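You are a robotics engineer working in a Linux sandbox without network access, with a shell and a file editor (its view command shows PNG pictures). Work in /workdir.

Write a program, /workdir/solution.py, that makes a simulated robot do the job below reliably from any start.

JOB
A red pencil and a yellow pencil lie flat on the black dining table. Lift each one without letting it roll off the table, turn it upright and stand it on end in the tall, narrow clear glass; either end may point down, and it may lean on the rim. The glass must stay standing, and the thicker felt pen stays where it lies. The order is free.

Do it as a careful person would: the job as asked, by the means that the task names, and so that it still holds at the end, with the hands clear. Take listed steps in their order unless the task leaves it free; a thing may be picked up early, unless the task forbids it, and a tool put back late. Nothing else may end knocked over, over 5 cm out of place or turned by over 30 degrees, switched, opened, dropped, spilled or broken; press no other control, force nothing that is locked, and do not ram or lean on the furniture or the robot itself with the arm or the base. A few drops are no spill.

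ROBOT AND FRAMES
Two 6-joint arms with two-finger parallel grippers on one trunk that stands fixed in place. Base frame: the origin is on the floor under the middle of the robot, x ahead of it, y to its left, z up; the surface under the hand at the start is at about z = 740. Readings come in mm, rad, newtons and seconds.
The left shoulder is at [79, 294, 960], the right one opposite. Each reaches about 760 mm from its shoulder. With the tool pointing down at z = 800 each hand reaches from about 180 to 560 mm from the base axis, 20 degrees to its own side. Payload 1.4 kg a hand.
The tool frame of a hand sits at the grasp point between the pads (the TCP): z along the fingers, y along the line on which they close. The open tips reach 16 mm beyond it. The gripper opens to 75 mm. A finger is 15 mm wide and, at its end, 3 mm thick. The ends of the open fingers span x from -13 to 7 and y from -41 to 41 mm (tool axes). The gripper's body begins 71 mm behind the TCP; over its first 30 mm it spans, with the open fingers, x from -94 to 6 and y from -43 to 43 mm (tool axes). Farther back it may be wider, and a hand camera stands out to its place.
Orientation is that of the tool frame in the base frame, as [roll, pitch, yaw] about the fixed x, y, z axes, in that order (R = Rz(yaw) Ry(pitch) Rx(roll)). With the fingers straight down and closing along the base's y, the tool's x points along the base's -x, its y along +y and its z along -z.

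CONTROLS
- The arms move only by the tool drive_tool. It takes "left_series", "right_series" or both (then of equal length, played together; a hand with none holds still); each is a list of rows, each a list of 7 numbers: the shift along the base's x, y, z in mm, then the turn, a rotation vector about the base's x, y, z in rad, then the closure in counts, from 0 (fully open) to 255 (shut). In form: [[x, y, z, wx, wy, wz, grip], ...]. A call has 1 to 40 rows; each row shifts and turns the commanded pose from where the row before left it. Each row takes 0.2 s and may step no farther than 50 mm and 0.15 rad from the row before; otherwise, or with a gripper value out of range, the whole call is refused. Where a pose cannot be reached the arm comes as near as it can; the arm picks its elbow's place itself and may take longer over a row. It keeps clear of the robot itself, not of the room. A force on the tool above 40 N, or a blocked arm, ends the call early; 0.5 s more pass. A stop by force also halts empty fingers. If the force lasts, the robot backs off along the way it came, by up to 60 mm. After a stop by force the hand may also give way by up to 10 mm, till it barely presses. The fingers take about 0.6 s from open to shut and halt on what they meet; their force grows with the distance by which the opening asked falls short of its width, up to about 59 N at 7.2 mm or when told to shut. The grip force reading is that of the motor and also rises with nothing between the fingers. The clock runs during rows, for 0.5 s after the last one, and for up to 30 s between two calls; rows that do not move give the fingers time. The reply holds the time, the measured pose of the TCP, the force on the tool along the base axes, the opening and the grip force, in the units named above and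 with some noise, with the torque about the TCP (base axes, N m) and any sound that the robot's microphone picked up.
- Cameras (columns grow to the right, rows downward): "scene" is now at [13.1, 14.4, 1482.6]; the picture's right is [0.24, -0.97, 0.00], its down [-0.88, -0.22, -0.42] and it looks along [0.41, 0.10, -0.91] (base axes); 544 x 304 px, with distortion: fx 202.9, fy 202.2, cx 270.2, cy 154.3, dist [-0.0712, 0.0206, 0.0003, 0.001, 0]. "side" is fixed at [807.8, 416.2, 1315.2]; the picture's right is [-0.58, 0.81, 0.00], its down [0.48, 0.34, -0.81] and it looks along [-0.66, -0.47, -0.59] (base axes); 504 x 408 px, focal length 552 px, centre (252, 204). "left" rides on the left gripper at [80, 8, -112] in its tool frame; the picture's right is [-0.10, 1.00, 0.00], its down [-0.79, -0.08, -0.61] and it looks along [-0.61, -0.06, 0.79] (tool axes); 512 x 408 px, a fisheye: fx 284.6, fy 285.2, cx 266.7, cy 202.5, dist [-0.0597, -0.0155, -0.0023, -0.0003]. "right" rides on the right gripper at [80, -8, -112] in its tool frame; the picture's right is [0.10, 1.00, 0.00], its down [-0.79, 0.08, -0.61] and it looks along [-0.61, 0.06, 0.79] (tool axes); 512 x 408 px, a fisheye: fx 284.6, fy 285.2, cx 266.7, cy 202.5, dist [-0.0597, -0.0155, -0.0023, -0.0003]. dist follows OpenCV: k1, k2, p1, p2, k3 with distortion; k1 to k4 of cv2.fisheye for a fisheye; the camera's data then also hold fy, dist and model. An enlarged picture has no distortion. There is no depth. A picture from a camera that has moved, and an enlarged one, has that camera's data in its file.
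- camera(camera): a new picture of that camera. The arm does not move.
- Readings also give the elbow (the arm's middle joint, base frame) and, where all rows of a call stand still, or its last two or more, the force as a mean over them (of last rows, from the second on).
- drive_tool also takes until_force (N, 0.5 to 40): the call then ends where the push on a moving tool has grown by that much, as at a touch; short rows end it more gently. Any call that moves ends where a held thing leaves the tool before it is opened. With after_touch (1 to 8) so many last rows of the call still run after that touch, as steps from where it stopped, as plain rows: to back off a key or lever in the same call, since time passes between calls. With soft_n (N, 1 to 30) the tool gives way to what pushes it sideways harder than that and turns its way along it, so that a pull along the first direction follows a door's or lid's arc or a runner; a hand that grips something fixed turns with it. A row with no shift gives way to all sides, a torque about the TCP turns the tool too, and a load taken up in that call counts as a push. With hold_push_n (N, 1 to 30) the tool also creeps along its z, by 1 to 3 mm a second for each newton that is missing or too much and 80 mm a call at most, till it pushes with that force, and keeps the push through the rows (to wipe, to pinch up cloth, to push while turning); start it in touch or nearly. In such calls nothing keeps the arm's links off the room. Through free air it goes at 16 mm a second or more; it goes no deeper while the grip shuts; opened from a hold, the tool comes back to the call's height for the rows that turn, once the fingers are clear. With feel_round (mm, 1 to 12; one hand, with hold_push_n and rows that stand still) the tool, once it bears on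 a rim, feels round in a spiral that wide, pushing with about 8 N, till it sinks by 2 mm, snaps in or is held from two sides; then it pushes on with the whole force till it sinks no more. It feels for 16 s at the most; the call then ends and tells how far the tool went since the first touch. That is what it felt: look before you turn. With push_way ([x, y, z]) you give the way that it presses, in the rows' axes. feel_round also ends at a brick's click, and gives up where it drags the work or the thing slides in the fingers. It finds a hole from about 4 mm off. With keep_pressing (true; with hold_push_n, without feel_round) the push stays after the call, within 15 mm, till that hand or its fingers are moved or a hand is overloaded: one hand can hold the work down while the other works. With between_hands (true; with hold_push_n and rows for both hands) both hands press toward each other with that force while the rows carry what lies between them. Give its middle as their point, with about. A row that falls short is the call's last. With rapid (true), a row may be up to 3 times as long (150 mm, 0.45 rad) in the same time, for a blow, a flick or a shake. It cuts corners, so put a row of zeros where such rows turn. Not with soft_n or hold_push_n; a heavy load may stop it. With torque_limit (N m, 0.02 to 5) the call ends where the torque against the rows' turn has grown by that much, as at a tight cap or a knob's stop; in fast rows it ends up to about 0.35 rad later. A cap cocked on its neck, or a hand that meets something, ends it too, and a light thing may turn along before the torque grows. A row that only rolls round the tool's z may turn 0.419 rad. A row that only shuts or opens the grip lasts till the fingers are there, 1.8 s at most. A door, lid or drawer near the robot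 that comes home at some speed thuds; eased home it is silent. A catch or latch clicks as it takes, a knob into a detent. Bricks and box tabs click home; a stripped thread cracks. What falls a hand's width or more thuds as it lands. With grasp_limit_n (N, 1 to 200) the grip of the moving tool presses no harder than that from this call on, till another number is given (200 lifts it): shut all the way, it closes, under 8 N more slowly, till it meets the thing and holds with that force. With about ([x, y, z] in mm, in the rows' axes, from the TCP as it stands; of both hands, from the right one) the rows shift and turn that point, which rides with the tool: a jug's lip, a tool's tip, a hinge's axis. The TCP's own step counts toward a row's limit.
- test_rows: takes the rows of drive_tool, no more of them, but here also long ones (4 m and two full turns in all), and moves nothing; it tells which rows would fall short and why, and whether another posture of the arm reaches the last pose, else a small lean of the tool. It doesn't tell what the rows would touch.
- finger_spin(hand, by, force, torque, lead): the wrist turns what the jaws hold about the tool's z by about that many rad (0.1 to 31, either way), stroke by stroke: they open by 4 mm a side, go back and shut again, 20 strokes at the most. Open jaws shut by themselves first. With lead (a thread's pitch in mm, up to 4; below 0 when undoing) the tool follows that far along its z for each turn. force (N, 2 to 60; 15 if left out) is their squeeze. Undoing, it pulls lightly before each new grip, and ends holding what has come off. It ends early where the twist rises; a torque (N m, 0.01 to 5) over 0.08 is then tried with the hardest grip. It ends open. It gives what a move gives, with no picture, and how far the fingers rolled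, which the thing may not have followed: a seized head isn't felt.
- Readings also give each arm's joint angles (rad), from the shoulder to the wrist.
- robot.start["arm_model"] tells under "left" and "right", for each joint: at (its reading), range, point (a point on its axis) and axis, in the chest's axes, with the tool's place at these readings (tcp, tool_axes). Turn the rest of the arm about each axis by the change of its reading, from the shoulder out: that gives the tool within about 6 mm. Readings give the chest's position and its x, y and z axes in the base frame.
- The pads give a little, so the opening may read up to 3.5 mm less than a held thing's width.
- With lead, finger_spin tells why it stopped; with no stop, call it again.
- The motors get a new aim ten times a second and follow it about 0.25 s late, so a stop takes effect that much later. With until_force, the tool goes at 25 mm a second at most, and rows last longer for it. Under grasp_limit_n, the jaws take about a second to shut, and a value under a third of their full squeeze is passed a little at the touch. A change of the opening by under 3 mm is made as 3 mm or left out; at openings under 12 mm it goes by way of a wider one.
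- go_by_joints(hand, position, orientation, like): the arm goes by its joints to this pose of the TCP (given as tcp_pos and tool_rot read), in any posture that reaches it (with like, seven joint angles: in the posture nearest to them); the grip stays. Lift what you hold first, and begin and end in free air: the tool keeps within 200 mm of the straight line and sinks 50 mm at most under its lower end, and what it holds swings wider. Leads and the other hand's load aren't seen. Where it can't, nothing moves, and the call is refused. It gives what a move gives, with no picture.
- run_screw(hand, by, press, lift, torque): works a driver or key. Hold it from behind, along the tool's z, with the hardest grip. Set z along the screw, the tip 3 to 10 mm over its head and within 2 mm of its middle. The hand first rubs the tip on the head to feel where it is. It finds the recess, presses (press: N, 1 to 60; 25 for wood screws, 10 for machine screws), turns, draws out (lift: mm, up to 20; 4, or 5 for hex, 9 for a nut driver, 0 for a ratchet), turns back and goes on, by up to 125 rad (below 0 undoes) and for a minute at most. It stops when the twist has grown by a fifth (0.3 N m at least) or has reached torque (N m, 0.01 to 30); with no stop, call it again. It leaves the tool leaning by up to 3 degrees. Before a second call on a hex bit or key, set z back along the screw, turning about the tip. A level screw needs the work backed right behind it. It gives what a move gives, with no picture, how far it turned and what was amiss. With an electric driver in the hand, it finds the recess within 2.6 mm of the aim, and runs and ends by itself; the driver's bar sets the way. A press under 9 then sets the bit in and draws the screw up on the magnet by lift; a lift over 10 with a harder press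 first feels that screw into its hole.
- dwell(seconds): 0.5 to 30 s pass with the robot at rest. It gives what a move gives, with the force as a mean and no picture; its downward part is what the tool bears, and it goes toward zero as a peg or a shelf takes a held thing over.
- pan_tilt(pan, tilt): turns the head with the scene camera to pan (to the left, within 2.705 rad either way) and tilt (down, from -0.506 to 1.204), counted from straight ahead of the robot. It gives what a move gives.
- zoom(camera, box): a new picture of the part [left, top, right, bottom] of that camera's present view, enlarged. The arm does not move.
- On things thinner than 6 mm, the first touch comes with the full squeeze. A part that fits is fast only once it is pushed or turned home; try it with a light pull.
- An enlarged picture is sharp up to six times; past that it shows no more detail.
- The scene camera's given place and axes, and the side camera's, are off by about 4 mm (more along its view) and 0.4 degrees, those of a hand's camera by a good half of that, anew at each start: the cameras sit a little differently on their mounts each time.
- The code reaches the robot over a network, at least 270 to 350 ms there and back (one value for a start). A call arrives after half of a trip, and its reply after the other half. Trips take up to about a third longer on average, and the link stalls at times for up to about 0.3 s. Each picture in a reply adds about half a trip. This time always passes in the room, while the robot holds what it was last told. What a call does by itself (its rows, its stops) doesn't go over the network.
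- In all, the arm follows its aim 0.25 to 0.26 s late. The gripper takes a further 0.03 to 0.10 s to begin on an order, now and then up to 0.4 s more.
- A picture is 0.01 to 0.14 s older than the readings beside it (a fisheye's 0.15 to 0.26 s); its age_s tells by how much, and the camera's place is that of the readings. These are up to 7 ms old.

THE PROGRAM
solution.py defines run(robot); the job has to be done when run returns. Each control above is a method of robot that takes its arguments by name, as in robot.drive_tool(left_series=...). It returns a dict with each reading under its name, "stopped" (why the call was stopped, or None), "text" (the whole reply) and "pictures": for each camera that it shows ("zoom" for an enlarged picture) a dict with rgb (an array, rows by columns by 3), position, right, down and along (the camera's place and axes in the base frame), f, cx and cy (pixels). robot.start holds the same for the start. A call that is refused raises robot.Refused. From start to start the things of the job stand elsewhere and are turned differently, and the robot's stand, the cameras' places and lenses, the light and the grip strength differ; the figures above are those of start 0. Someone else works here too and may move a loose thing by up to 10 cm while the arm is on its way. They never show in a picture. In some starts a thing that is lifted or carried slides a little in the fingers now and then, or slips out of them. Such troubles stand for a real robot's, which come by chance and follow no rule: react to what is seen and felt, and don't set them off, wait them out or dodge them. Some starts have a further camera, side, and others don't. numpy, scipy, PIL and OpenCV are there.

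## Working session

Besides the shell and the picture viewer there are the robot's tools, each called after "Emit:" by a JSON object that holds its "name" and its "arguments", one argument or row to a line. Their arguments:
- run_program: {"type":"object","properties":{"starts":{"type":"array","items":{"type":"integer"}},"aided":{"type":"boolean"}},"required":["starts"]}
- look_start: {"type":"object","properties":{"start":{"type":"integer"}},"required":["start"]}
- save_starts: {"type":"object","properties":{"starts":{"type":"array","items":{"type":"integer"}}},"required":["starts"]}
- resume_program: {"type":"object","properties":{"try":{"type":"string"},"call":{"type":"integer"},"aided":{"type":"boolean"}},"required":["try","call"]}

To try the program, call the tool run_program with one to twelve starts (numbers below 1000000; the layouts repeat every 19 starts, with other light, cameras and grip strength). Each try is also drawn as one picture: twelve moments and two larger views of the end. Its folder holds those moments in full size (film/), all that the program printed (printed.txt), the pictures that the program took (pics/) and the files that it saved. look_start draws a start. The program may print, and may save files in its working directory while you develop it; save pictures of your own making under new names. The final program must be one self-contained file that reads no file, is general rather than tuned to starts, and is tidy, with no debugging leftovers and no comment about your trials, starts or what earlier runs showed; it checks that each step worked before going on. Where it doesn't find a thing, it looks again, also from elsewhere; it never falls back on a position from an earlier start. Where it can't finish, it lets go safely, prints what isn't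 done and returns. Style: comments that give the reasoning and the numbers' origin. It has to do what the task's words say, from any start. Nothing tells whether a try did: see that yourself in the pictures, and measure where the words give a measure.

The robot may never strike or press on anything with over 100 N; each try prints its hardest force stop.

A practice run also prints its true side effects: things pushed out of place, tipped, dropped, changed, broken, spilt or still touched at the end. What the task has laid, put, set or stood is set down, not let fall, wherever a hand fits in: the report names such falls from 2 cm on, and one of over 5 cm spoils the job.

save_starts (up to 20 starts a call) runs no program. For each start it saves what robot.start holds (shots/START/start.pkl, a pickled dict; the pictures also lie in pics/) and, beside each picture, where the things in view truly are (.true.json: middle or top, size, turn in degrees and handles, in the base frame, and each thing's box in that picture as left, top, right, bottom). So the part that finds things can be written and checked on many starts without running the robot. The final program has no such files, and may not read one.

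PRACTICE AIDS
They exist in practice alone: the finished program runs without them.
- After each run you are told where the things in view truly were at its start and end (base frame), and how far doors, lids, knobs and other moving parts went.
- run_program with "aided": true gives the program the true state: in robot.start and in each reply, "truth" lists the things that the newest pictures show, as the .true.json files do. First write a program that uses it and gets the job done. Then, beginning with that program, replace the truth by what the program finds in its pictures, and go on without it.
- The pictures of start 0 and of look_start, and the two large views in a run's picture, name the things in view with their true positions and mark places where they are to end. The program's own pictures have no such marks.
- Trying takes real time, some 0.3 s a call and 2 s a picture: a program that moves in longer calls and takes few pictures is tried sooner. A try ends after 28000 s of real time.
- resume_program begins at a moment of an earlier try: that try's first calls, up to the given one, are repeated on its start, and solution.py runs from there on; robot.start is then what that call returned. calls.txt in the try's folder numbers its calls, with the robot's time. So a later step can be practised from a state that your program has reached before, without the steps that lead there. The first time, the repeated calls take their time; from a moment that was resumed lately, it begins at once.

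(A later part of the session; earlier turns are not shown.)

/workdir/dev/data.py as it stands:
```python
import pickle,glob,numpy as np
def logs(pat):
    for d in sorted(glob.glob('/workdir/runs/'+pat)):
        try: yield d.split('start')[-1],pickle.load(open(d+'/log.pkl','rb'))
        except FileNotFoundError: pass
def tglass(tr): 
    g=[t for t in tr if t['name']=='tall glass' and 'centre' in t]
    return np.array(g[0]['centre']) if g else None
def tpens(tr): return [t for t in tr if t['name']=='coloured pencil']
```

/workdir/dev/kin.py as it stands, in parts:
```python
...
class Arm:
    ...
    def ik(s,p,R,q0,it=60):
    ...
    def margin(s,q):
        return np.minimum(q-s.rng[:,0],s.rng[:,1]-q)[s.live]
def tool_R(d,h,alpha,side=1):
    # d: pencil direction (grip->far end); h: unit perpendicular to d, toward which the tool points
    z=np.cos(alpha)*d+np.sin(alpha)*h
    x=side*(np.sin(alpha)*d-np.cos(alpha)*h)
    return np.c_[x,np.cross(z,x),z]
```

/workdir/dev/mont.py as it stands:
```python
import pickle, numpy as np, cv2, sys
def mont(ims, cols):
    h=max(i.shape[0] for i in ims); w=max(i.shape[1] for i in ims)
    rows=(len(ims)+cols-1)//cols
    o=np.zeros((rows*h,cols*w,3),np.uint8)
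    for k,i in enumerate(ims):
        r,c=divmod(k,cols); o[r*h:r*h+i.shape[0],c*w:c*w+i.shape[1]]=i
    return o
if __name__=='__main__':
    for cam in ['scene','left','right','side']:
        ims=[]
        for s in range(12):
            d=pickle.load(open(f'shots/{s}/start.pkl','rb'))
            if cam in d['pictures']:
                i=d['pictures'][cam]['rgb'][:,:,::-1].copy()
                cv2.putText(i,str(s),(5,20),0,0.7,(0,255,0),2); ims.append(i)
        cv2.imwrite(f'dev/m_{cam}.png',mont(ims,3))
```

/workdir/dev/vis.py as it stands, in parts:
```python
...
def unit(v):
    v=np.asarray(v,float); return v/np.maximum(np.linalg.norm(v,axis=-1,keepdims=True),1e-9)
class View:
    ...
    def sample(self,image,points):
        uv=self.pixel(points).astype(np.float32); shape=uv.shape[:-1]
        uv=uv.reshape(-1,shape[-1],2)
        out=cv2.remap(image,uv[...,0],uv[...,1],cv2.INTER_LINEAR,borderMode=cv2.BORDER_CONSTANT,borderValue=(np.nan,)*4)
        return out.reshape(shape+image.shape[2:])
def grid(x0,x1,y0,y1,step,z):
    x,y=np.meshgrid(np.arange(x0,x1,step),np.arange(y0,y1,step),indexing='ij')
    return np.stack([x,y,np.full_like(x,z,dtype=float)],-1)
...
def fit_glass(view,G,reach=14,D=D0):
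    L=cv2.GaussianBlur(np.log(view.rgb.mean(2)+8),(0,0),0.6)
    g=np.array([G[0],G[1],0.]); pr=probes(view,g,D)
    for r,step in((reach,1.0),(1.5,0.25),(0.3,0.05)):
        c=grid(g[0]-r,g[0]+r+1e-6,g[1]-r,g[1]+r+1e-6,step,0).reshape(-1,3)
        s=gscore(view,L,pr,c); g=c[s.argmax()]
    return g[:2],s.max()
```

View /workdir/dev/t.png

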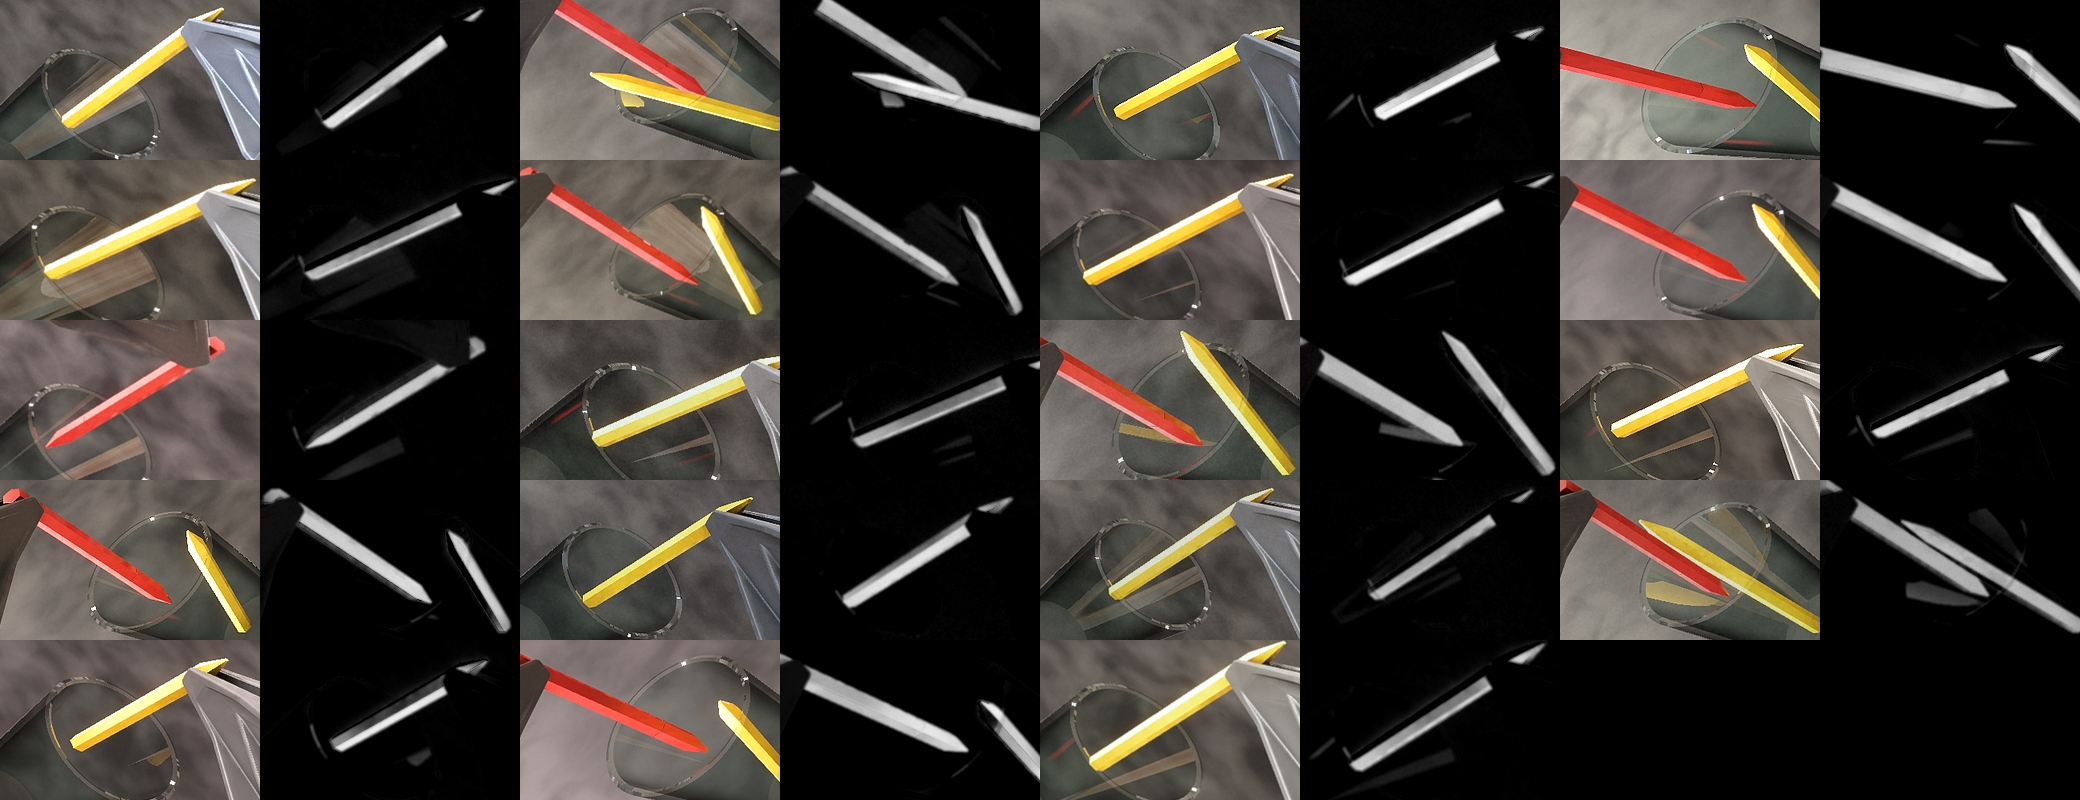

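```bash
cd /workdir; cat >> dev/vis.py <<'EOF'
LENGTH=160.0
def paint(rgb,colour):
    grey=np.nanmedian(rgb.reshape(-1,3),0)+10
    r,g,b=np.moveaxis(np.nan_to_num(rgb)*np.clip(grey.mean()/grey,0.8,1.25),-1,0)
    hue=(g-b)/np.maximum(r-b,1)
    fits=(hue<0.4) if colour=='red' else (hue>0.55)&(hue<1.25)
    return (np.clip(((r-b)/(r+25)-0.2)/0.3,0,1)*fits).astype(np.float32)
def strip(view,a,d,s,t):
    across=unit(np.cross(d,a+80*d-view.place))
    return view.sample(view.rgb,a+s[:,None,None]*d+t[None,:,None]*across),across
def trace(view,a,d,colour,reach,swing=0.5):
    s=np.arange(-reach,LENGTH+reach); t=np.arange(-reach-25,reach+25.0)
    rgb,across=strip(view,a,d,s,t)
    if not np.isfinite(rgb).any(): return None
    w=paint(rgb,colour)*np.nan_to_num(rgb[...,0])/255
    best=(0,)
    for k in np.arange(-swing,swing+1e-6,0.015):
        m=cv2.warpAffine(w,np.array([[1,k,-k*(80+reach)],[0,1,0]]),w.shape[::-1],flags=cv2.INTER_LINEAR|cv2.WARP_INVERSE_MAP)
        v=np.convolve(m.sum(0),[1,2,2,2,2,2,1],'same')
        best=max(best,(v.max(),k,t[v.argmax()]))
    if best[0]<60: return None
    _,k,t0=best
    e=unit(d+k*across); a=a+80*d+t0*across-80*e
    step=0.2; t=np.arange(-12,12.01,step)
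    rgb,across=strip(view,a,e,s,t)
    rows=paint(rgb,colour)[:,np.abs(t)<3].max(1)>0.6
    red=cv2.GaussianBlur(np.sqrt(rgb[...,0]),(9,5),sigmaX=1.5,sigmaY=1)
    g=np.nan_to_num(np.gradient(red,axis=1))
    # Pairs of a rising and a falling edge, 5.6 to 9.6 mm apart.
    W=np.arange(28,49); i=np.arange(len(t)-W[-1])
    pair=np.sqrt(np.maximum(g[:,i,None],0)*np.maximum(-g[:,i[:,None]+W],0))
    mid=t[i,None]+W*step/2
    pair*=np.abs(mid)<3.5
    k=pair.reshape(len(s),-1).argmax(1); ii,jj=np.unravel_index(k,mid.shape)
    strength=pair[np.arange(len(s)),ii,jj]; c=mid[ii,jj]; width=W[jj]*step
    if rows.sum()<25: return None
    rows&=strength>0.4*np.percentile(strength[rows],75)
    rows&=np.abs(width-np.median(width[rows]))<0.9
    if rows.sum()<25: return None
    x=np.array([np.median(c[rows]),0])
    for sc in (1.0,0.15):
        x=least_squares(lambda x:(x[0]+x[1]*(s[rows]-80)/80-c[rows])/sc,x,loss='cauchy').x
    good=rows&(np.abs(x[0]+x[1]*(s-80)/80-c)<0.4)
    if good.sum()<25: return None
    p,q=a+(x[0]-x[1])*across,a+160*e+(x[0]+x[1])*across
    return dict(normal=unit(np.cross(p-view.place,q-view.place)),p=p,q=q,n=good.sum(),span=np.ptp(s[good]),width=np.median(width[good]),mid=a+np.mean(s[good])*e)
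def extent(view,a,d,colour,mid,gap=40):
    s=np.arange(-70,LENGTH+70,0.5); t=np.arange(-10,10.1,0.5)
    rgb,_=strip(view,a,d,s,np.r_[t,np.arange(12,30),-np.arange(12,30)])
    w=paint(rgb,colour)[:,:len(t)]
    on=np.flatnonzero(w[:,np.abs(t)<=1.5].max(1)>0.4)
    if not len(on): return None
    runs=[r for r in np.split(on,np.flatnonzero(np.diff(on)>3)+1) if len(r)>=8]
    if not runs: return None
    k=int(np.argmax([len(r) for r in runs])); lo=hi=k
    while lo>0 and runs[lo][0]-runs[lo-1][-1]<2*gap and s[runs[hi][-1]]-s[runs[lo-1][0]]<LENGTH+14: lo-=1
    while hi<len(runs)-1 and runs[hi+1][0]-runs[hi][-1]<2*gap and s[runs[hi+1][-1]]-s[runs[lo][0]]<LENGTH+14: hi+=1
    return s[runs[lo][0]]-.25,s[runs[hi][-1]]+.25
def meet(planes,a,d):
    N=np.array([n for n,_ in planes]); c=np.array([n@p for n,p in planes])
    e=unit(np.cross(*N)); e*=np.sign(e@d)
    m=a+80*d
    return np.linalg.solve(np.vstack([N,e]),np.r_[c,e@m])-80*e,e
EOF
cat > dev/t12.py <<'EOF'
import sys,time; sys.path.insert(0,'dev')
from data import *; from vis import *
np.set_printoptions(precision=1,suppress=True,linewidth=200)
M=pickle.load(open('dev/mounts.pkl','rb'))
al=np.radians(75); dt=np.array([np.sin(al),0,np.cos(al)])
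for s,log in logs('006*'):
    G=tglass(log[1][4]); dg=np.r_[np.mean([fit_glass(View(log[i][2],M[s][0]),G)[0] for i in (2,6,9)],0)-G[:2],0]
    for i,e in enumerate(log):
        if e[0]=='lift': h=e[1]
        if e[0] in('beside','above','half','low') and e[1]=='scenez' and log[i-1][0]==e[0]:
            col,g=('yellow',25) if h=='right' else('red',15)
            p=np.array(e[3][h+'_tcp_pos']); R=Rotation.from_euler('xyz',e[3][h+'_tool_rot']).as_matrix()
            d=R@dt; a=p+R@[0,0,14]-g*d
            V=[View(log[k][2],M[s][0]) for k in(i-1,i)]; t0=time.time()
            T=[trace(v,a,d,col,45) for v in V]
            if None in T: print(s,e[0],col,'none',[t is None for t in T]); continue
            a2,d2=meet([(t['normal'],v.place) for t,v in zip(T,V)],a,d)
            X=np.array([extent(v,a2,d2,col,0) for v in V])
            tr=min(tpens(e[4]),key=lambda t:np.linalg.norm(np.array(t['centre'])-a-80*d))
            c=np.array(tr['centre'])+dg; sc=(c-a2)@d2; err=a2+sc*d2-c
            print(s,e[0].ljust(6),col.ljust(6),'err',err[:2],'ends',(X-sc-[-80,80]).ravel(),'tilt %.1f'%np.degrees(np.arccos(-d2[2])),90-tr['tilt'],[(int(t['n']),round(float(t['width']),1)) for t in T],'pred',(a+80*d-c),'%.1f'%np.degrees(np.arccos(d@d2)))
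EOF
python3 dev/t12.py
```

```text
113 beside yellow err [-0.8  0.9] ends [-0.   4.5 -0.5  4.5] tilt 3.4 3 [(132, 8.6), (117, 8.2)] pred [ 2.2  2.6 11.1] 2.9
113 above  yellow err [-1.8 -0.1] ends [-0.6  3.4 -1.1  2.4] tilt 3.3 3 [(134, 8.4), (129, 8.2)] pred [ 1.9  3.5 11.7] 3.1
113 half   yellow err [-1.2  0.1] ends [-0.6  3.9 -0.1  4.9] tilt 2.4 2 [(129, 8.2), (131, 8.2)] pred [ 0.9  3.3 11.2] 2.8
113 low    yellow err [-0.4 -0.1] ends [0.2 6.7 0.2 6.7] tilt 2.2 2 [(130, 8.2), (128, 8.2)] pred [ 0.4  3.8 10.9] 2.7
113 beside red    err [-0.9 -0.5] ends [-2.6  1.4 -1.6 -0.6] tilt 3.8 2 [(130, 8.6), (78, 8.8)] pred [ 7.4 -0.5  4.9] 3.3
113 above  red    err [-5.3  0.3] ends [-4.1 -2.1 -6.6 -4.1] tilt 3.3 2 [(131, 8.6), (126, 8.4)] pred [7.7 0.4 5.4] 3.2
113 half   red    err [-2.   0.2] ends [-7.  -3.  -4.5 -0.5] tilt 2.6 2 [(127, 8.4), (122, 8.4)] pred [8.7 1.6 5.4] 2.9
113 low    red    err [ 1.8 -0. ] ends [19.4 11.4 19.9 12.9] tilt 1.7 2 [(78, 8.4), (48, 8.4)] pred [8.9 0.8 5.1] 1.5
114 beside yellow err [0.5 0.7] ends [1.9 8.4 1.4 7.9] tilt 2.4 -2 [(116, 7.2), (118, 8.0)] pred [ 1.7  0.8 -1.1] 3.5
114 above  yellow err [-0.8 -0.5] ends [ 0.2  5.7 -0.8  2.7] tilt 2.5 -3 [(119, 7.6), (114, 7.6)] pred [2.  0.7 0.7] 3.1
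114 half   yellow err [-0.2  0.7] ends [0.1 6.6 0.6 8.6] tilt 3.7 -3 [(111, 7.6), (115, 7.6)] pred [0.9 2.1 0.2] 3.4
114 low    yellow err [0.7 0.3] ends [0.3 7.8 0.3 7.8] tilt 3.6 -3 [(112, 7.6), (107, 7.6)] pred [1.5 1.5 1.1] 3.4
114 beside red    err [-5.9 -0.8] ends [-7.9 -8.4 34.1 -6.9] tilt 2.7 1 [(76, 9.0), (64, 5.6)] pred [6.6 0.1 3.3] 2.6
114 above  red    err [-2.5 -0. ] ends [ 3.  -3.5 -2.  -4. ] tilt 4.6 2 [(43, 7.2), (121, 8.2)] pred [ 6.7 -0.3  2.2] 4.2
114 half   red    err [1.3 0.4] ends [-1.9  2.1  4.6  2.6] tilt 2.2 1 [(121, 8.2), (103, 8.8)] pred [ 7.1 -0.2  1.9] 2.6
114 low    red    err [1.1 0.4] ends [ 3.7  1.2 -2.8  2.2] tilt 2.3 1 [(112, 8.4), (124, 8.2)] pred [ 6.9 -0.   1.8] 2.6
115 beside yellow err [0.1 0.1] ends [  1.7   4.2 136.7   5.7] tilt 2.3 -2 [(114, 8.6), (89, 8.0)] pred [ 4.5 -0.1 -4.3] 2.9
115 above  yellow err [-0.8  0.3] ends [ 0.3  5.3 -0.2  2.8] tilt 2.2 -2 [(119, 8.4), (114, 8.4)] pred [ 4.5  0.8 -3.3] 2.8
115 half   yellow err [ 0.8 -0.2] ends [0.  4.5 1.5 6. ] tilt 2.7 -2 [(113, 8.2), (118, 8.4)] pred [ 4.3  0.7 -4.1] 2.5
115 low    yellow err [-0.2  0.2] ends [0.1 6.6 1.1 7.1] tilt 3.1 -3 [(115, 8.2), (110, 8.2)] pred [ 3.5  1.1 -4.2] 2.8
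115 beside red    err [0.8 0. ] ends [-2.1 -0.6 19.9  0.4] tilt 5.5 -1 [(138, 7.6), (105, 8.4)] pred [ 5.2 -6.7 18. ] 5.0
115 above  red    err [-0.8  0.5] ends [-2.2 -0.2 20.3  0.3] tilt 3.8 0 [(129, 8.0), (134, 7.8)] pred [ 2.8 -8.7 19.3] 4.6
115 half   red    err [ 0.2 -0.1] ends [-3.5  0.5 -3.   1. ] tilt 4.0 0 [(134, 7.8), (130, 8.0)] pred [ 4.  -9.5 19.5] 4.6
115 low    red    err [ 0.9 -0.1] ends [-0.5 -0.5 -1.  -0. ] tilt 5.3 0 [(120, 8.0), (115, 7.8)] pred [ 4.7 -9.1 18.4] 5.8
116 beside yellow err [-1.4  0.5] ends [-0.5  5.  54.5  3. ] tilt 2.4 2 [(130, 8.6), (98, 8.2)] pred [5.5 1.8 2.5] 1.8
116 above  yellow err [-2.5  0.4] ends [0.5 4.5 0.  3.5] tilt 2.2 2 [(132, 8.4), (129, 8.4)] pred [5.6 1.7 2. ] 1.9
116 half   yellow err [-0.7 -0.3] ends [-0.3  4.2  0.2  5.7] tilt 1.2 1 [(128, 8.2), (132, 8.4)] pred [5.5 1.  2.5] 1.8
116 low    yellow err [-0.4 -0.3] ends [-0.8  6.2 -0.3  5.2] tilt 1.2 1 [(130, 8.4), (127, 8.2)] pred [5.7 0.9 2.4] 1.7
116 beside red    err [-5.  -0.4] ends [-7.6 -4.1 54.9 -4.1] tilt 2.3 3 [(119, 8.4), (81, 5.8)] pred [ 3.4 -1.7  4.7] 1.4
116 above  red    err [-1.4  0.2] ends [-2.1  0.9 -2.6  1.4] tilt 2.4 3 [(121, 8.6), (102, 8.2)] pred [ 2.8 -1.5  4.2] 1.8
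116 half   red    err [0.  0.2] ends [-3.7  1.8 -3.2  1.3] tilt 1.7 2 [(118, 8.0), (123, 8.4)] pred [ 2.7 -2.1  4.9] 1.8
116 low    red    err [0.9 0.4] ends [-3.6  0.4 -4.1  2.9] tilt 1.7 2 [(112, 8.4), (118, 8.2)] pred [ 3.4 -1.9  4.3] 1.7
117 beside red    err [-1.5 -0.1] ends [38.2 -0.3 -3.8 -2.3] tilt 1.0 -1 [(85, 8.4), (115, 8.4)] pred [-2.6 -3.6  6.5] 1.7
117 above  red    err [-0.3  0.2] ends [-3.1  2.4 -0.1  1.4] tilt 1.5 0 [(113, 8.2), (116, 8.4)] pred [-3.3 -4.7  7.7] 2.0
117 half   red    err [-1.1  0. ] ends [ 0.1  0.6 -3.4  1.1] tilt 2.0 -1 [(116, 8.4), (112, 8.2)] pred [-3.5 -4.9  7.1] 1.7
117 low    red    err [-0.3 -0.3] ends [-1.7 -4.7  3.8 -4.2] tilt 0.5 -1 [(112, 8.2), (73, 8.2)] pred [-3.1 -6.6  7.4] 0.7
118 beside yellow err [-0.1  0. ] ends [1.7 8.2 2.2 7.2] tilt 2.0 -1 [(125, 8.4), (122, 8.0)] pred [ 5.5 -0.3 -0.6] 1.8
118 above  yellow err [-0.4 -0.2] ends [1.4 6.4 0.9 5.9] tilt 1.7 0 [(129, 8.2), (123, 8.2)] pred [5.5 0.5 0.2] 1.8
118 half   yellow err [0.9 0.2] ends [1.3 7.8 2.3 8.8] tilt 1.7 -1 [(121, 8.2), (129, 8.2)] pred [ 5.7  1.3 -0.1] 1.7
118 low    yellow err [0.3 0.5] ends [2.1 9.1 2.1 9.1] tilt 1.7 -1 [(127, 8.2), (119, 8.2)] pred [ 5.1  1.1 -0.9] 1.7
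118 beside red    err [1.9 0. ] ends [2.  2.  3.  1.5] tilt 4.4 4 [(110, 8.2), (63, 8.4)] pred [-3.5 -4.9 11.2] 3.9
118 above  red    err [-4.  1.] ends [-5.9 -3.9 -6.4 -4.4] tilt 3.9 4 [(78, 5.6), (107, 8.0)] pred [-3.6 -6.1 12.3] 3.5
118 half   red    err [0.1 0.4] ends [-3.8  0.7 -3.3  0.7] tilt 3.5 3 [(116, 8.0), (113, 8.2)] pred [-2.5 -4.4 12.8] 3.6
118 low    red    err [ 1.1 -0.2] ends [-4.2  1.8 -4.2  3.3] tilt 3.6 3 [(108, 8.0), (116, 8.0)] pred [-2.8 -5.4 12.6] 3.7
119 beside yellow err [0.7 0.2] ends [2.9 8.9 2.4 7.9] tilt 1.7 -2 [(113, 8.2), (106, 7.8)] pred [-0.6  2.5  2.4] 2.5
119 above  yellow err [-0.4  0.3] ends [1.6 6.6 0.6 6.1] tilt 1.9 -2 [(116, 8.0), (112, 8.2)] pred [-1.5  4.2  3.7] 2.2
119 half   yellow err [ 0.5 -0.3] ends [0.4 6.4 1.4 7.4] tilt 2.7 -2 [(108, 8.0), (112, 8.0)] pred [-2.1  4.   4.3] 2.3
119 low    yellow err [0.6 0.3] ends [0.4 7.4 0.9 7.9] tilt 2.5 -2 [(109, 8.0), (104, 8.0)] pred [-3.2  4.9  4.3] 2.3
119 beside red    err [-4.9  0.9] ends [-8.4 -4.9 -6.9 -4.4] tilt 3.2 3 [(108, 8.2), (105, 5.6)] pred [ 2.4 -1.6  5.5] 3.0
119 above  red    err [-0.6 -0.3] ends [-1.7  1.8 -3.2  0.8] tilt 3.4 3 [(86, 8.4), (83, 8.0)] pred [ 2.2 -3.5  5.7] 3.2
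119 half   red    err [-0.2  0.2] ends [-3.7  1.3 -2.7  1.8] tilt 3.0 3 [(117, 8.0), (118, 8.2)] pred [ 1.7 -3.3  6.3] 3.1
119 low    red    err [0.4 0. ] ends [21.6  7.6 22.6  8.1] tilt 4.2 3 [(116, 8.2), (80, 8.0)] pred [ 1.7 -3.9  6. ] 3.9
120 beside yellow err [ 0.  -0.1] ends [0.4 6.4 0.9 6.4] tilt 3.1 2 [(128, 8.2), (120, 7.6)] pred [-4.7  6.8 19.9] 2.4
120 above  yellow err [-1.3 -0.7] ends [0.1 4.1 7.6 2.1] tilt 2.8 3 [(128, 8.0), (127, 8.0)] pred [-6.1  8.8 22.1] 2.9
120 half   yellow err [-0.3 -0.3] ends [-0.9  4.1 -0.4  6.1] tilt 2.1 2 [(125, 8.2), (126, 8.0)] pred [-6.   8.7 22. ] 2.6
120 low    yellow err [1.1 0.3] ends [2.1 5.6 2.1 5.6] tilt 2.8 2 [(126, 8.0), (125, 8.0)] pred [-6.4  9.7 21.1] 3.3
121 beside yellow err [0.7 0.3] ends [1.6 6.1 1.1 6.1] tilt 3.8 1 [(131, 8.4), (124, 7.8)] pred [ 1.   5.1 17.6] 2.9
121 above  yellow err [-1.2  0.3] ends [0.5 4.5 0.5 3.5] tilt 3.1 2 [(132, 8.0), (130, 8.2)] pred [-0.5  7.2 19.7] 2.9
121 half   yellow err [-1.2  0.5] ends [-0.8  3.7 -0.3  4.7] tilt 2.6 1 [(130, 8.2), (133, 8.0)] pred [-0.3  7.  20. ] 2.8
121 low    yellow err [0.2 0.1] ends [-0.5  6.   0.   5.5] tilt 2.5 1 [(133, 8.0), (130, 8.2)] pred [-0.1  7.7 19.7] 2.7
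121 beside red    err [-2.9 -0.6] ends [-4.6 -3.1  0.4 -2.6] tilt 2.4 2 [(100, 8.4), (35, 6.8)] pred [-3.2 -4.9  5.7] 2.5
121 above  red    err [-2.6 -0.2] ends [-1.3 -3.3 -2.8 -4.3] tilt 3.2 2 [(56, 8.4), (95, 8.2)] pred [-4.2 -5.9  6.3] 2.9
121 half   red    err [-0.5 -0.4] ends [-6. -0. -2.  3.] tilt 3.1 2 [(57, 8.2), (73, 8.8)] pred [-4.2 -5.9  5.9] 2.8
121 low    red    err [ 1.4 -0.3] ends [ 3.8 -1.2  0.8 -0.2] tilt 2.8 2 [(65, 8.4), (56, 8.0)] pred [-3.8 -6.1  5.7] 2.8
122 beside yellow err [-0.6  0.5] ends [0.7 7.7 0.7 4.2] tilt 6.0 -5 [(107, 7.4), (106, 8.2)] pred [  2.6  -2.9 -15.2] 6.9
122 above  yellow err [-2.6  0.2] ends [-1.6  4.4 -2.1  3.4] tilt 6.2 -5 [(108, 7.6), (103, 7.8)] pred [  3.   -3.5 -14.9] 6.8
122 half   yellow err [-0.7  0.3] ends [0.4 7.4 0.4 8.9] tilt 6.9 -6 [(97, 7.8), (103, 7.8)] pred [  3.2  -2.8 -15.9] 6.8
122 low    yellow err [-0.1  0.2] ends [-0.2  8.8  0.3  8.3] tilt 6.8 -6 [(99, 7.8), (93, 7.8)] pred [  3.8  -2.9 -16.2] 6.7
122 beside red    err [-2.8  0.4] ends [-5.4 -2.9  1.1 -2.4] tilt 1.3 -1 [(119, 7.6), (72, 7.4)] pred [ 0.9 -0.8 -3.9] 1.8
122 above  red    err [-0.9 -0.2] ends [-2.3 -0.8 -4.8 -0.8] tilt 1.4 -1 [(106, 8.2), (113, 8.0)] pred [ 1.5 -1.2 -2.4] 1.6
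122 half   red    err [-1.4 -0.1] ends [-3.9 -1.4 -1.4 -0.9] tilt 1.5 -1 [(112, 7.8), (112, 7.8)] pred [ 1.8 -0.1 -3.8] 1.2
122 low    red    err [-0.2  0.5] ends [ 1.   0.  -4.5  1. ] tilt 2.0 -1 [(102, 7.6), (101, 7.8)] pred [ 1.4  0.2 -3.2] 1.8
123 beside yellow err [-0.9  0.6] ends [   1.9    2.9    0.4 -106.1] tilt 4.1 4 [(122, 8.4), (105, 8.0)] pred [-3.3  3.9 10.5] 3.6
123 above  yellow err [-1.5  0.5] ends [ 0.3  4.3 -0.2  3.3] tilt 4.1 4 [(122, 8.2), (125, 8.2)] pred [-3.   5.4 11.4] 3.6
123 half   yellow err [0.  0.3] ends [1.1 5.6 1.6 6.1] tilt 3.4 4 [(123, 8.0), (123, 8.2)] pred [-3.3  5.7 10.5] 3.6
123 low    yellow err [0.4 0. ] ends [0.5 6.  1.5 7. ] tilt 3.5 4 [(122, 8.2), (121, 8.0)] pred [-2.8  5.1  9.6] 3.7
```

```bash
cd /workdir; cat > dev/t13.py <<'EOF'
import sys,time; sys.path.insert(0,'dev')
from data import *; from vis import *
from mont import mont
ims=[]
for s,log in list(logs('006*'))[:12]:
    v=View(log[1][2]); pts=grid(150,900,-560,560,2.0,TABLE)
    m=np.nan_to_num(v.sample(v.rgb,pts))[::-1,::-1,::-1].astype(np.uint8).copy(); cv2.putText(m,s,(5,20),0,0.7,(0,255,0),2)
    ims.append(m)
cv2.imwrite('dev/t.png',mont(ims,3))
EOF
python3 dev/t13.py
```

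```text
(no output)
```

View /workdir/dev/t.png

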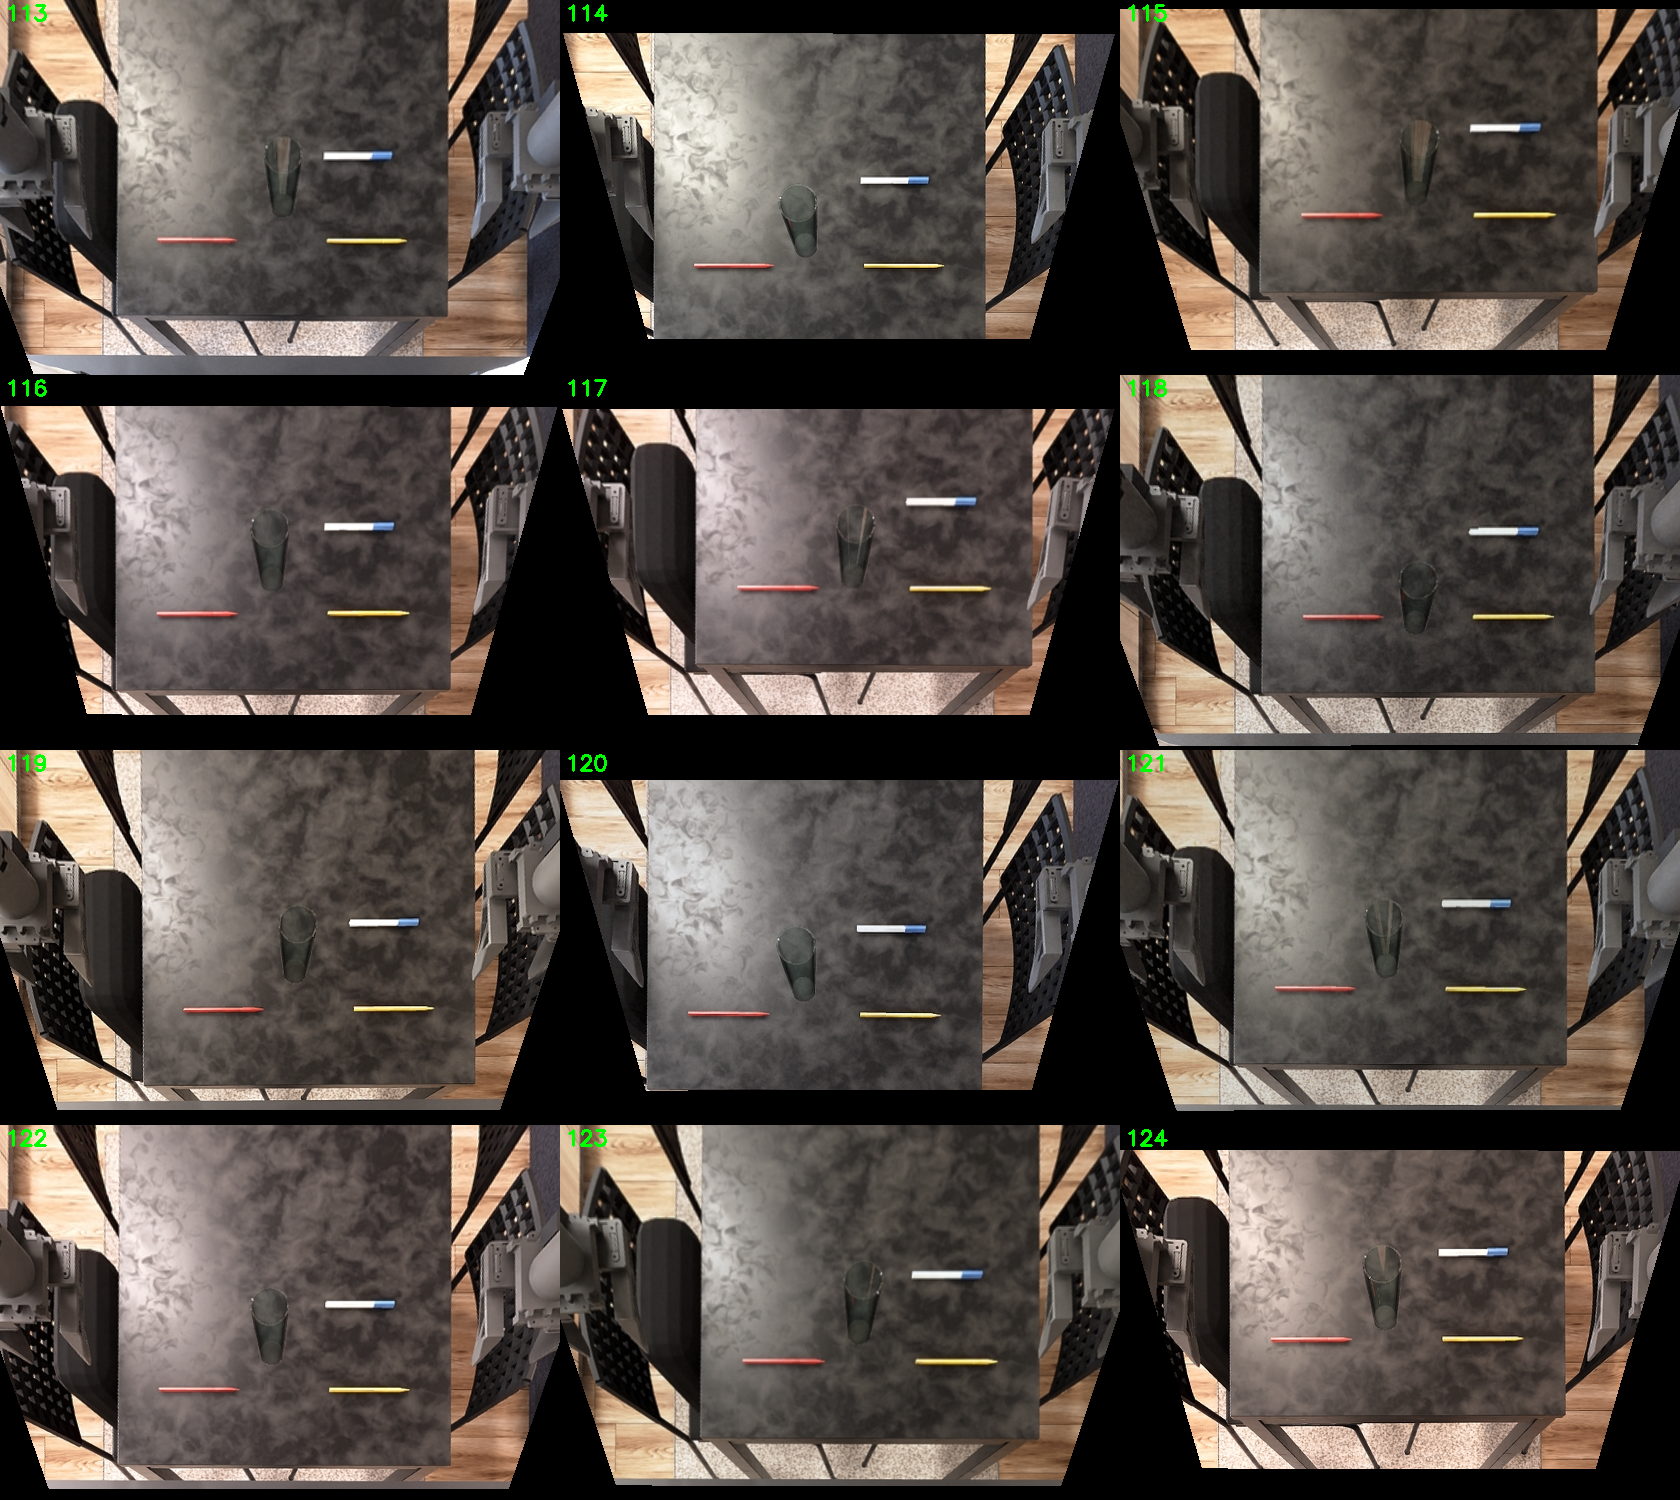

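```bash
cd /workdir; for s in 116 122; do grep -A14 "^beside" runs/006_start$s/full.txt | grep "^move" | sed 's/None F/F/' | cut -c1-150| head -8; grep -A9 "^beside" runs/006_start$s/full.txt | grep "^move left" | sed 's/None F/F/' | cut -c1-150; done; python3 - <<'EOF'
import pickle,numpy as np
d=pickle.load(open('shots/0/start.pkl','rb'))
print(d['arm_model']['left']['range']); print([k for k in d])
for s in range(19):
    d=pickle.load(open(f'shots/{s}/start.pkl','rb')); print(s,np.round(d['left_tcp_pos']),np.round(d['right_tcp_pos']),np.round(d['left_tool_rot'],1),d['head pan, tilt'],list(d['pictures']))
EOF
grep -h -i -A3 "fall short" runs/00[23]*/printed.txt | head -20 | cut -c1-600
```

```text
move right [ 486.78    9.26 1060.62] err [-1.88 -5.26 -4.12] [-0.21  0.22  0.17] F [-3.3, -2.1, -1.2] w 6.4 48.3 t 51.6
move right [ 487.58   10.86 1055.62] err [-0.28 -4.46 -0.72] [-0.05 -0.1   0.19] F [-3.2, -3.1, 0.0] w 6.4 48.4 t 56.4
move right [487.58  10.86 975.62] err [ 2.62 -0.86  4.58] [ 0.18 -0.66  0.18] F [0.2, -0.2, 1.8] w 6.4 49.1 t 58.6
move right [487.58  10.86 889.62] err [ 1.92 -0.76  3.58] [ 0.1  -0.43  0.27] F [-0.5, -0.2, 2.2] w 6.4 48.2 t 65.0
move right [487.58  10.86 889.62] err [ 1.62 -0.66  3.18] [ 0.06 -0.37  0.15] F [-1.2, -0.9, 0.8] w 19.3 0.1 t 71.0
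move right [459.41 -42.12 939.62] err [ 3.69  1.72 -3.12] [ 0.04 -0.17 -0.16] F [3.5, 2.4, -1.2] w 19.3 0.2 t 73.6
move right [ 300. -300. 1000.] err [-0.4  2.4 -1.2] [ 0.21 -0.28  0.89] F [-2.6, 0.2, -2.3] w 19.3 0.1 t 77.4
move left [420.   233.62 937.02] err [0.1  2.58 4.48] [ 0.27 -0.64 -0.13] F [1.6, 0.5, 0.7] w 25.2 0.0 t 84.8
move left [ 484.75   29.84 1076.62] err [-1.35  4.86 -4.82] [ 0.57  0.38 -0.1 ] F [-3.7, 2.0, -1.2] w 6.7 46.3 t 116.7
move left [ 483.95   29.04 1071.62] err [1.65 3.76 2.48] [ 0.19 -0.55 -0.05] F [0.1, 0.7, 1.8] w 6.7 46.8 t 121.5
move left [483.95  29.04 991.62] err [1.45 2.46 4.38] [ 0.2  -0.56 -0.11] F [0.7, 0.5, 2.3] w 6.7 46.2 t 123.7
move left [483.95  29.04 902.62] err [2.45 1.36 2.58] [ 0.16 -0.5  -0.05] F [0.0, 0.9, 2.5] w 6.7 46.4 t 130.1
move left [483.95  29.04 902.62] err [2.65 1.46 2.38] [-0.08 -0.64  0.01] F [0.7, -0.4, 2.5] w 19.6 0.1 t 136.2
move left [452.15  79.92 952.62] err [ 3.05  0.68 -2.12] [-0.19 -0.23  0.07] F [3.1, -1.7, -1.6] w 19.6 0.0 t 138.8
move right [ 442.7     9.77 1042.62] err [-2.3  -6.37 -1.72] [-0.47  0.58  0.17] F [-3.2, -1.8, -0.6] w 6.1 24.2 t 56.0
move right [ 443.5    12.17 1037.62] err [-1.   -4.57  1.58] [-0.24  0.15  0.15] F [-1.4, -1.5, 1.5] w 6.1 25.1 t 61.1
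move right [443.5   12.17 957.62] err [ 0.9  -1.17  3.48] [-0.1  -0.21  0.12] F [3.0, 1.2, 1.1] w 6.1 25.2 t 63.4
move right [443.5   12.17 872.62] err [ 0.3  -1.17  3.98] [-0.08 -0.17  0.11] F [-0.4, 0.1, 2.6] w 6.1 24.8 t 70.2
move right [443.5   12.17 872.62] err [ 0.6  -1.17  3.68] [-0.03 -0.31  0.13] F [-0.2, -0.6, 2.7] w 18.9 0.1 t 76.9
move right [415.99 -41.15 922.62] err [3.21 0.15 0.38] [ 0.11 -0.28  0.06] F [2.2, 1.8, -1.5] w 18.9 0.1 t 79.6
move right [ 300. -300. 1000.] err [-2.5 -0.3 -0.3] [ 0.38 -0.17  0.26] F [-2.8, 0.7, -1.7] w 18.9 0.1 t 83.5
move left [370.   233.62 937.02] err [-0.3   3.08 -2.42] [ 0.39  0.7  -0.2 ] F [1.7, 1.0, 0.3] w 24.8 0.0 t 91.4
move left [ 440.87   37.28 1066.62] err [-4.07  1.52 -4.62] [ 0.48  0.43 -0.12] F [-2.6, 1.7, -2.0] w 6.1 25.5 t 126.1
move left [ 442.47   38.08 1061.62] err [-2.37  1.02  0.28] [ 0.18 -0.07  0.09] F [-2.2, 1.1, 0.2] w 6.1 24.8 t 131.3
move left [442.47  38.08 981.62] err [-1.17  0.92  2.48] [ 0.07 -0.32  0.13] F [0.3, 0.4, 0.4] w 6.1 25.4 t 133.6
move left [442.47  38.08 895.62] err [-0.37  0.12  0.98] [ 0.14 -0.22  0.31] F [-0.7, 0.2, 2.3] w 6.1 25.6 t 140.5
move left [442.47  38.08 895.62] err [-0.67  0.02  0.58] [ 0.04 -0.28 -0.04] F [-1.0, -0.4, 2.2] w 19.1 0.1 t 147.0
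move left [410.05  88.57 945.62] err [ 1.35  0.03 -1.42] [-0.07 -0.43  0.24] F [3.1, -2.1, -1.1] w 19.1 0.0 t 149.7
[[-2.58309, 3.01942], [-1.53589, 2.05949], [0.0, 0.0], [0.03491, 3.05433], [-1.53589, 1.53589], [0.03491, 3.10669], [-2.05949, 2.05949]]
['stopped', 'text', 't', 'left_tcp_pos', 'left_tool_rot', 'left_wrist_force', 'left_moment', 'left_gripper_width', 'left_finger_force', 'left_joint angles', 'left_elbow', 'right_tcp_pos', 'right_tool_rot', 'right_wrist_force', 'right_moment', 'right_gripper_width', 'right_finger_force', 'right_joint angles', 'right_elbow', 'chest position', 'chest axes', 'head pan, tilt', 'pictures', 'arm_model']
0 [340. 202. 941.] [270. -44. 941.] [3.1 0.  3.1] [0.239, 1.14] ['scene', 'right', 'left', 'side']
1 [368. 145. 942.] [ 304. -136.  976.] [-3.1  0.   3.1] [-0.431, 1.075] ['scene', 'right', 'left', 'side']
2 [300. 146. 970.] [ 254.  -97. 1013.] [-3.1  0.   3.1] [-0.044, 1.042] ['scene', 'right', 'left', 'side']
3 [276. 444. 998.] [ 346. -231.  996.] [ 3.1  0.  -3.1] [-0.166, 0.941] ['scene', 'right', 'left', 'side']
4 [349. 496. 943.] [ 297. -152.  978.] [ 3.1  0.  -3.1] [0.04, 1.164] ['scene', 'right', 'left', 'side']
5 [324.  84. 942.] [ 306. -135.  983.] [3.1 0.  3.1] [0.358, 0.991] ['scene', 'right', 'left', 'side']
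6 [ 287.  173. 1007.] [326. -79. 941.] [ 3.1  0.  -3.1] [0.435, 1.201] ['scene', 'right', 'left', 'side']
7 [297. 154. 995.] [ 367. -147.  942.] [3.1 0.  3.1] [-0.141, 1.073] ['scene', 'right', 'left', 'side']
8 [ 251.  105. 1014.] [ 260.  -82. 1012.] [-3.1 -0.   3.1] [0.298, 1.194] ['scene', 'right', 'left', 'side']
9 [322.  76. 941.] [ 345. -192.  941.] [ 3.1 -0.   3.1] [-0.089, 1.063] ['scene', 'right', 'left', 'side']
10 [ 258.  464. 1003.] [260. -84. 987.] [ 3.1 -0.  -3.1] [0.012, 1.045] ['scene', 'right', 'left', 'side']
11 [310. 125. 998.] [ 310. -120.  982.] [3.1 0.  3.1] [-0.068, 0.867] ['scene', 'right', 'left', 'side']
12 [357. 167. 941.] [325. -76. 941.] [3.1 0.  3.1] [0.024, 1.082] ['scene', 'right', 'left', 'side']
13 [303. 140. 974.] [ 298. -150.  999.] [3.1 0.  3.1] [0.054, 0.955] ['scene', 'right', 'left', 'side']
14 [312. 117. 996.] [ 368. -143.  941.] [-3.1  0.   3.1] [-0.209, 0.86] ['scene', 'right', 'left', 'side']
15 [327. 523. 942.] [ 352. -179.  942.] [ 3.1  0.  -3.1] [-0.023, 1.154] ['scene', 'right', 'left', 'side']
16 [313. 113. 995.] [ 293. -160. 1012.] [-3.1  0.   3.1] [0.105, 0.904] ['scene', 'right', 'left', 'side']
17 [ 303.  142. 1007.] [ 347. -186.  941.] [3.1 0.  3.1] [-0.298, 1.138] ['scene', 'right', 'left', 'side']
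18 [352. 180. 963.] [ 308. -125.  972.] [3.1 0.  3.1] [0.003, 0.955] ['scene', 'right', 'left', 'side']
{'stopped': None, 'text': 'left hand would fall short: row 1, 3 (row 1: joint 4 at its end (1 is at the shoulder); short by 33.0 mm and 0.0 rad; no clear posture reaches the last pose from here)', 'left hand would fall short': 'row 1, 3 (row 1: joint 4 at its end (1 is at the shoulder); short by 33.0 mm and 0.0 rad; no clear posture reaches the last pose from here)', 'truth': [{'name': 'coloured pencil', 'centre': [370.0, 215.0, 744.0], 'size': [160.0, 8.0, 7.0], 'yaw': -90.0, 'tilt': 0, 'foot_top_z': [740.0, 747.0]}, {'name': 'tall glass', 'top': [411.0, 73.0, 749.0], 'size': [32.0, 32.0], 'y
t: 7.7
left_tcp_pos: [299.3, 299.3, 995.1]
left_tool_rot: [3.133, -0.01, -3.138]
```

```bash
cd /workdir; cat > dev/t14.py <<'EOF'
import sys; sys.path.insert(0,'dev')
from kin import *
np.set_printoptions(precision=0,suppress=True,linewidth=200)
st=pickle.load(open('shots/0/start.pkl','rb')); A=Arm(st,'right'); q0=np.array(st['right_joint angles'])
DN=np.array([0,0,-1.])
for azo in (50,60,70):
  for pitch in (8,15,28):
    print('az',azo,'pitch',pitch)
    for y in (-120,-30,70,170):
        row=[]
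        for x in (330,410,490,570,660):
            az=np.arctan2(y,x)+np.radians(azo); h=np.array([np.cos(az),np.sin(az),0]); R=tool_R(DN,h,np.radians(90-pitch)); m=[]
            for z in (880,1120):
                q,e=A.ik(np.array([x,y,z])-14*R[:,2],R,q0,100); mm=A.margin(q); m.append('%3d(%d)'%(np.degrees(mm.min()),mm.argmin()) if e<2e-3 else '  X(%d)'%mm.argmin())
            row.append(' '.join(m))
        print('  y%4d'%y,' | '.join(row))
EOF
python3 dev/t14.py
```

```text
az 50 pitch 8
  y-120   X(2)  38(2) |   1(3)  44(2) |  13(3)  57(2) |  25(3)  61(4) |  39(3)  57(4)
  y -30   X(3)  43(2) |   8(3)  51(2) |  19(3)  65(2) |  30(3)  61(4) |  45(3)  57(2)
  y  70  11(3)  54(2) |  19(3)  65(2) |  28(3)  63(4) |  39(3)  59(4) |  54(1)   X(2)
  y 170  24(3)  63(4) |  31(3)  61(4) |  40(3)  59(4) |  52(3)  32(2) |   X(2)   X(2)
az 50 pitch 15
  y-120   X(2)  46(2) |  13(2)  53(2) |  30(3)  65(2) |  40(3)  62(4) |  54(3)  57(2)
  y -30  10(2)  51(2) |  24(2)  60(2) |  35(3)  67(4) |  45(3)  62(4) |  58(4)  39(2)
  y  70  28(3)  63(2) |  34(3)  69(4) |  43(3)  64(4) |  53(3)  57(2) |  55(1)   X(2)
  y 170  39(3)  64(4) |  46(3)  62(4) |  55(3)  53(2) |  58(4)   X(2) |   X(2)   X(2)
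az 50 pitch 28
  y-120   9(2)  52(3) |  23(2)  58(3) |  41(2)  59(3) |  62(2)  54(3) |  62(4)   X(2)
  y -30  21(2)  58(3) |  35(2)  60(3) |  52(2)  58(3) |  66(4)  50(3) |  62(4)   X(2)
  y  70  38(2)  60(3) |  52(2)  58(3) |  67(4)  52(3) |  64(4)   X(2) |  35(2)   X(2)
  y 170  62(2)  55(3) |  66(4)  46(2) |  64(4)   X(2) |  46(2)   X(2) |   X(2)   X(2)
az 60 pitch 8
  y-120   X(2)  38(2) |   4(3)  46(2) |  17(3)  52(4) |  29(3)  47(4) |  44(4)  44(4)
  y -30   0(3)  43(2) |  11(3)  54(2) |  22(3)  52(4) |  34(3)  48(4) |  44(4)  44(4)
  y  70  13(3)  56(2) |  22(3)  54(4) |  32(3)  50(4) |  44(3)  46(4) |  44(4)   X(2)
  y 170  28(3)  49(4) |  36(3)  48(4) |  46(3)  46(4) |  44(4)   X(2) |   X(2)   X(2)
az 60 pitch 15
  y-120   X(2)  46(2) |  15(2)  54(2) |  34(3)  54(4) |  45(3)  49(4) |  46(4)  46(4)
  y -30  11(2)  52(2) |  27(2)  60(4) |  39(3)  54(4) |  50(4)  50(4) |  46(4)   X(2)
  y  70  31(2)  61(4) |  38(3)  56(4) |  48(3)  51(4) |  48(4)  47(2) |  46(4)   X(2)
  y 170  44(3)  51(4) |  50(4)  50(4) |  48(4)  42(2) |  46(4)   X(2) |   X(2)   X(2)
az 60 pitch 28
  y-120  10(2)  52(3) |  26(2)  56(3) |  45(2)  55(3) |  55(4)  48(3) |  52(4)   X(2)
  y -30  21(2)  57(3) |  37(2)  57(3) |  56(2)  54(3) |  55(4)  41(2) |  52(4)   X(2)
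  y  70  41(2)  58(3) |  56(2)  54(3) |  57(4)  46(3) |  54(4)   X(2) |   X(2)   X(2)
  y 170  56(4)  49(3) |  55(4)  34(2) |  53(4)   X(2) |  28(2)   X(2) |   X(2)   X(2)
az 70 pitch 8
  y-120   X(2)  39(2) |  10(3)  44(4) |  23(3)  38(4) |  35(4)  35(4) |  32(4)  32(4)
  y -30   4(3)  45(2) |  16(3)  44(4) |  28(3)  39(4) |  35(4)  35(4) |  33(4)  15(2)
  y  70  18(3)  45(4) |  28(3)  41(4) |  37(4)  37(4) |  34(4)  34(4) |  32(4)   X(2)
  y 170  35(3)  37(4) |  35(4)  35(4) |  34(4)  34(4) |  32(4)   X(2) |   X(2)   X(2)
az 70 pitch 15
  y-120   1(2)  47(2) |  20(2)  46(4) |  40(2)  41(4) |  37(4)  37(4) |  35(4)  18(2)
  y -30  14(2)  54(2) |  31(2)  47(4) |  41(4)  41(4) |  38(4)  38(4) |  35(4)   X(2)
  y  70  35(2)  47(4) |  43(4)  43(4) |  40(4)  40(4) |  37(4)  24(2) |  22(2)   X(2)
  y 170  39(4)  39(4) |  38(4)  38(4) |  37(4)   X(2) |  35(4)   X(2) |   X(2)   X(2)
az 70 pitch 28
  y-120  12(2)  50(3) |  29(2)  52(3) |  48(4)  48(4) |  45(4)  38(3) |  43(4)   X(2)
  y -30  24(2)  54(3) |  41(2)  52(3) |  48(4)  46(3) |  45(4)   X(2) |  42(2)   X(2)
  y  70  45(2)  53(3) |  50(4)  47(3) |  47(4)  32(2) |  44(4)   X(2) |   X(2)   X(2)
  y 170  46(4)  39(3) |  45(4)   X(2) |  44(4)   X(2) |   X(2)   X(2) |   X(2)   X(2)
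```

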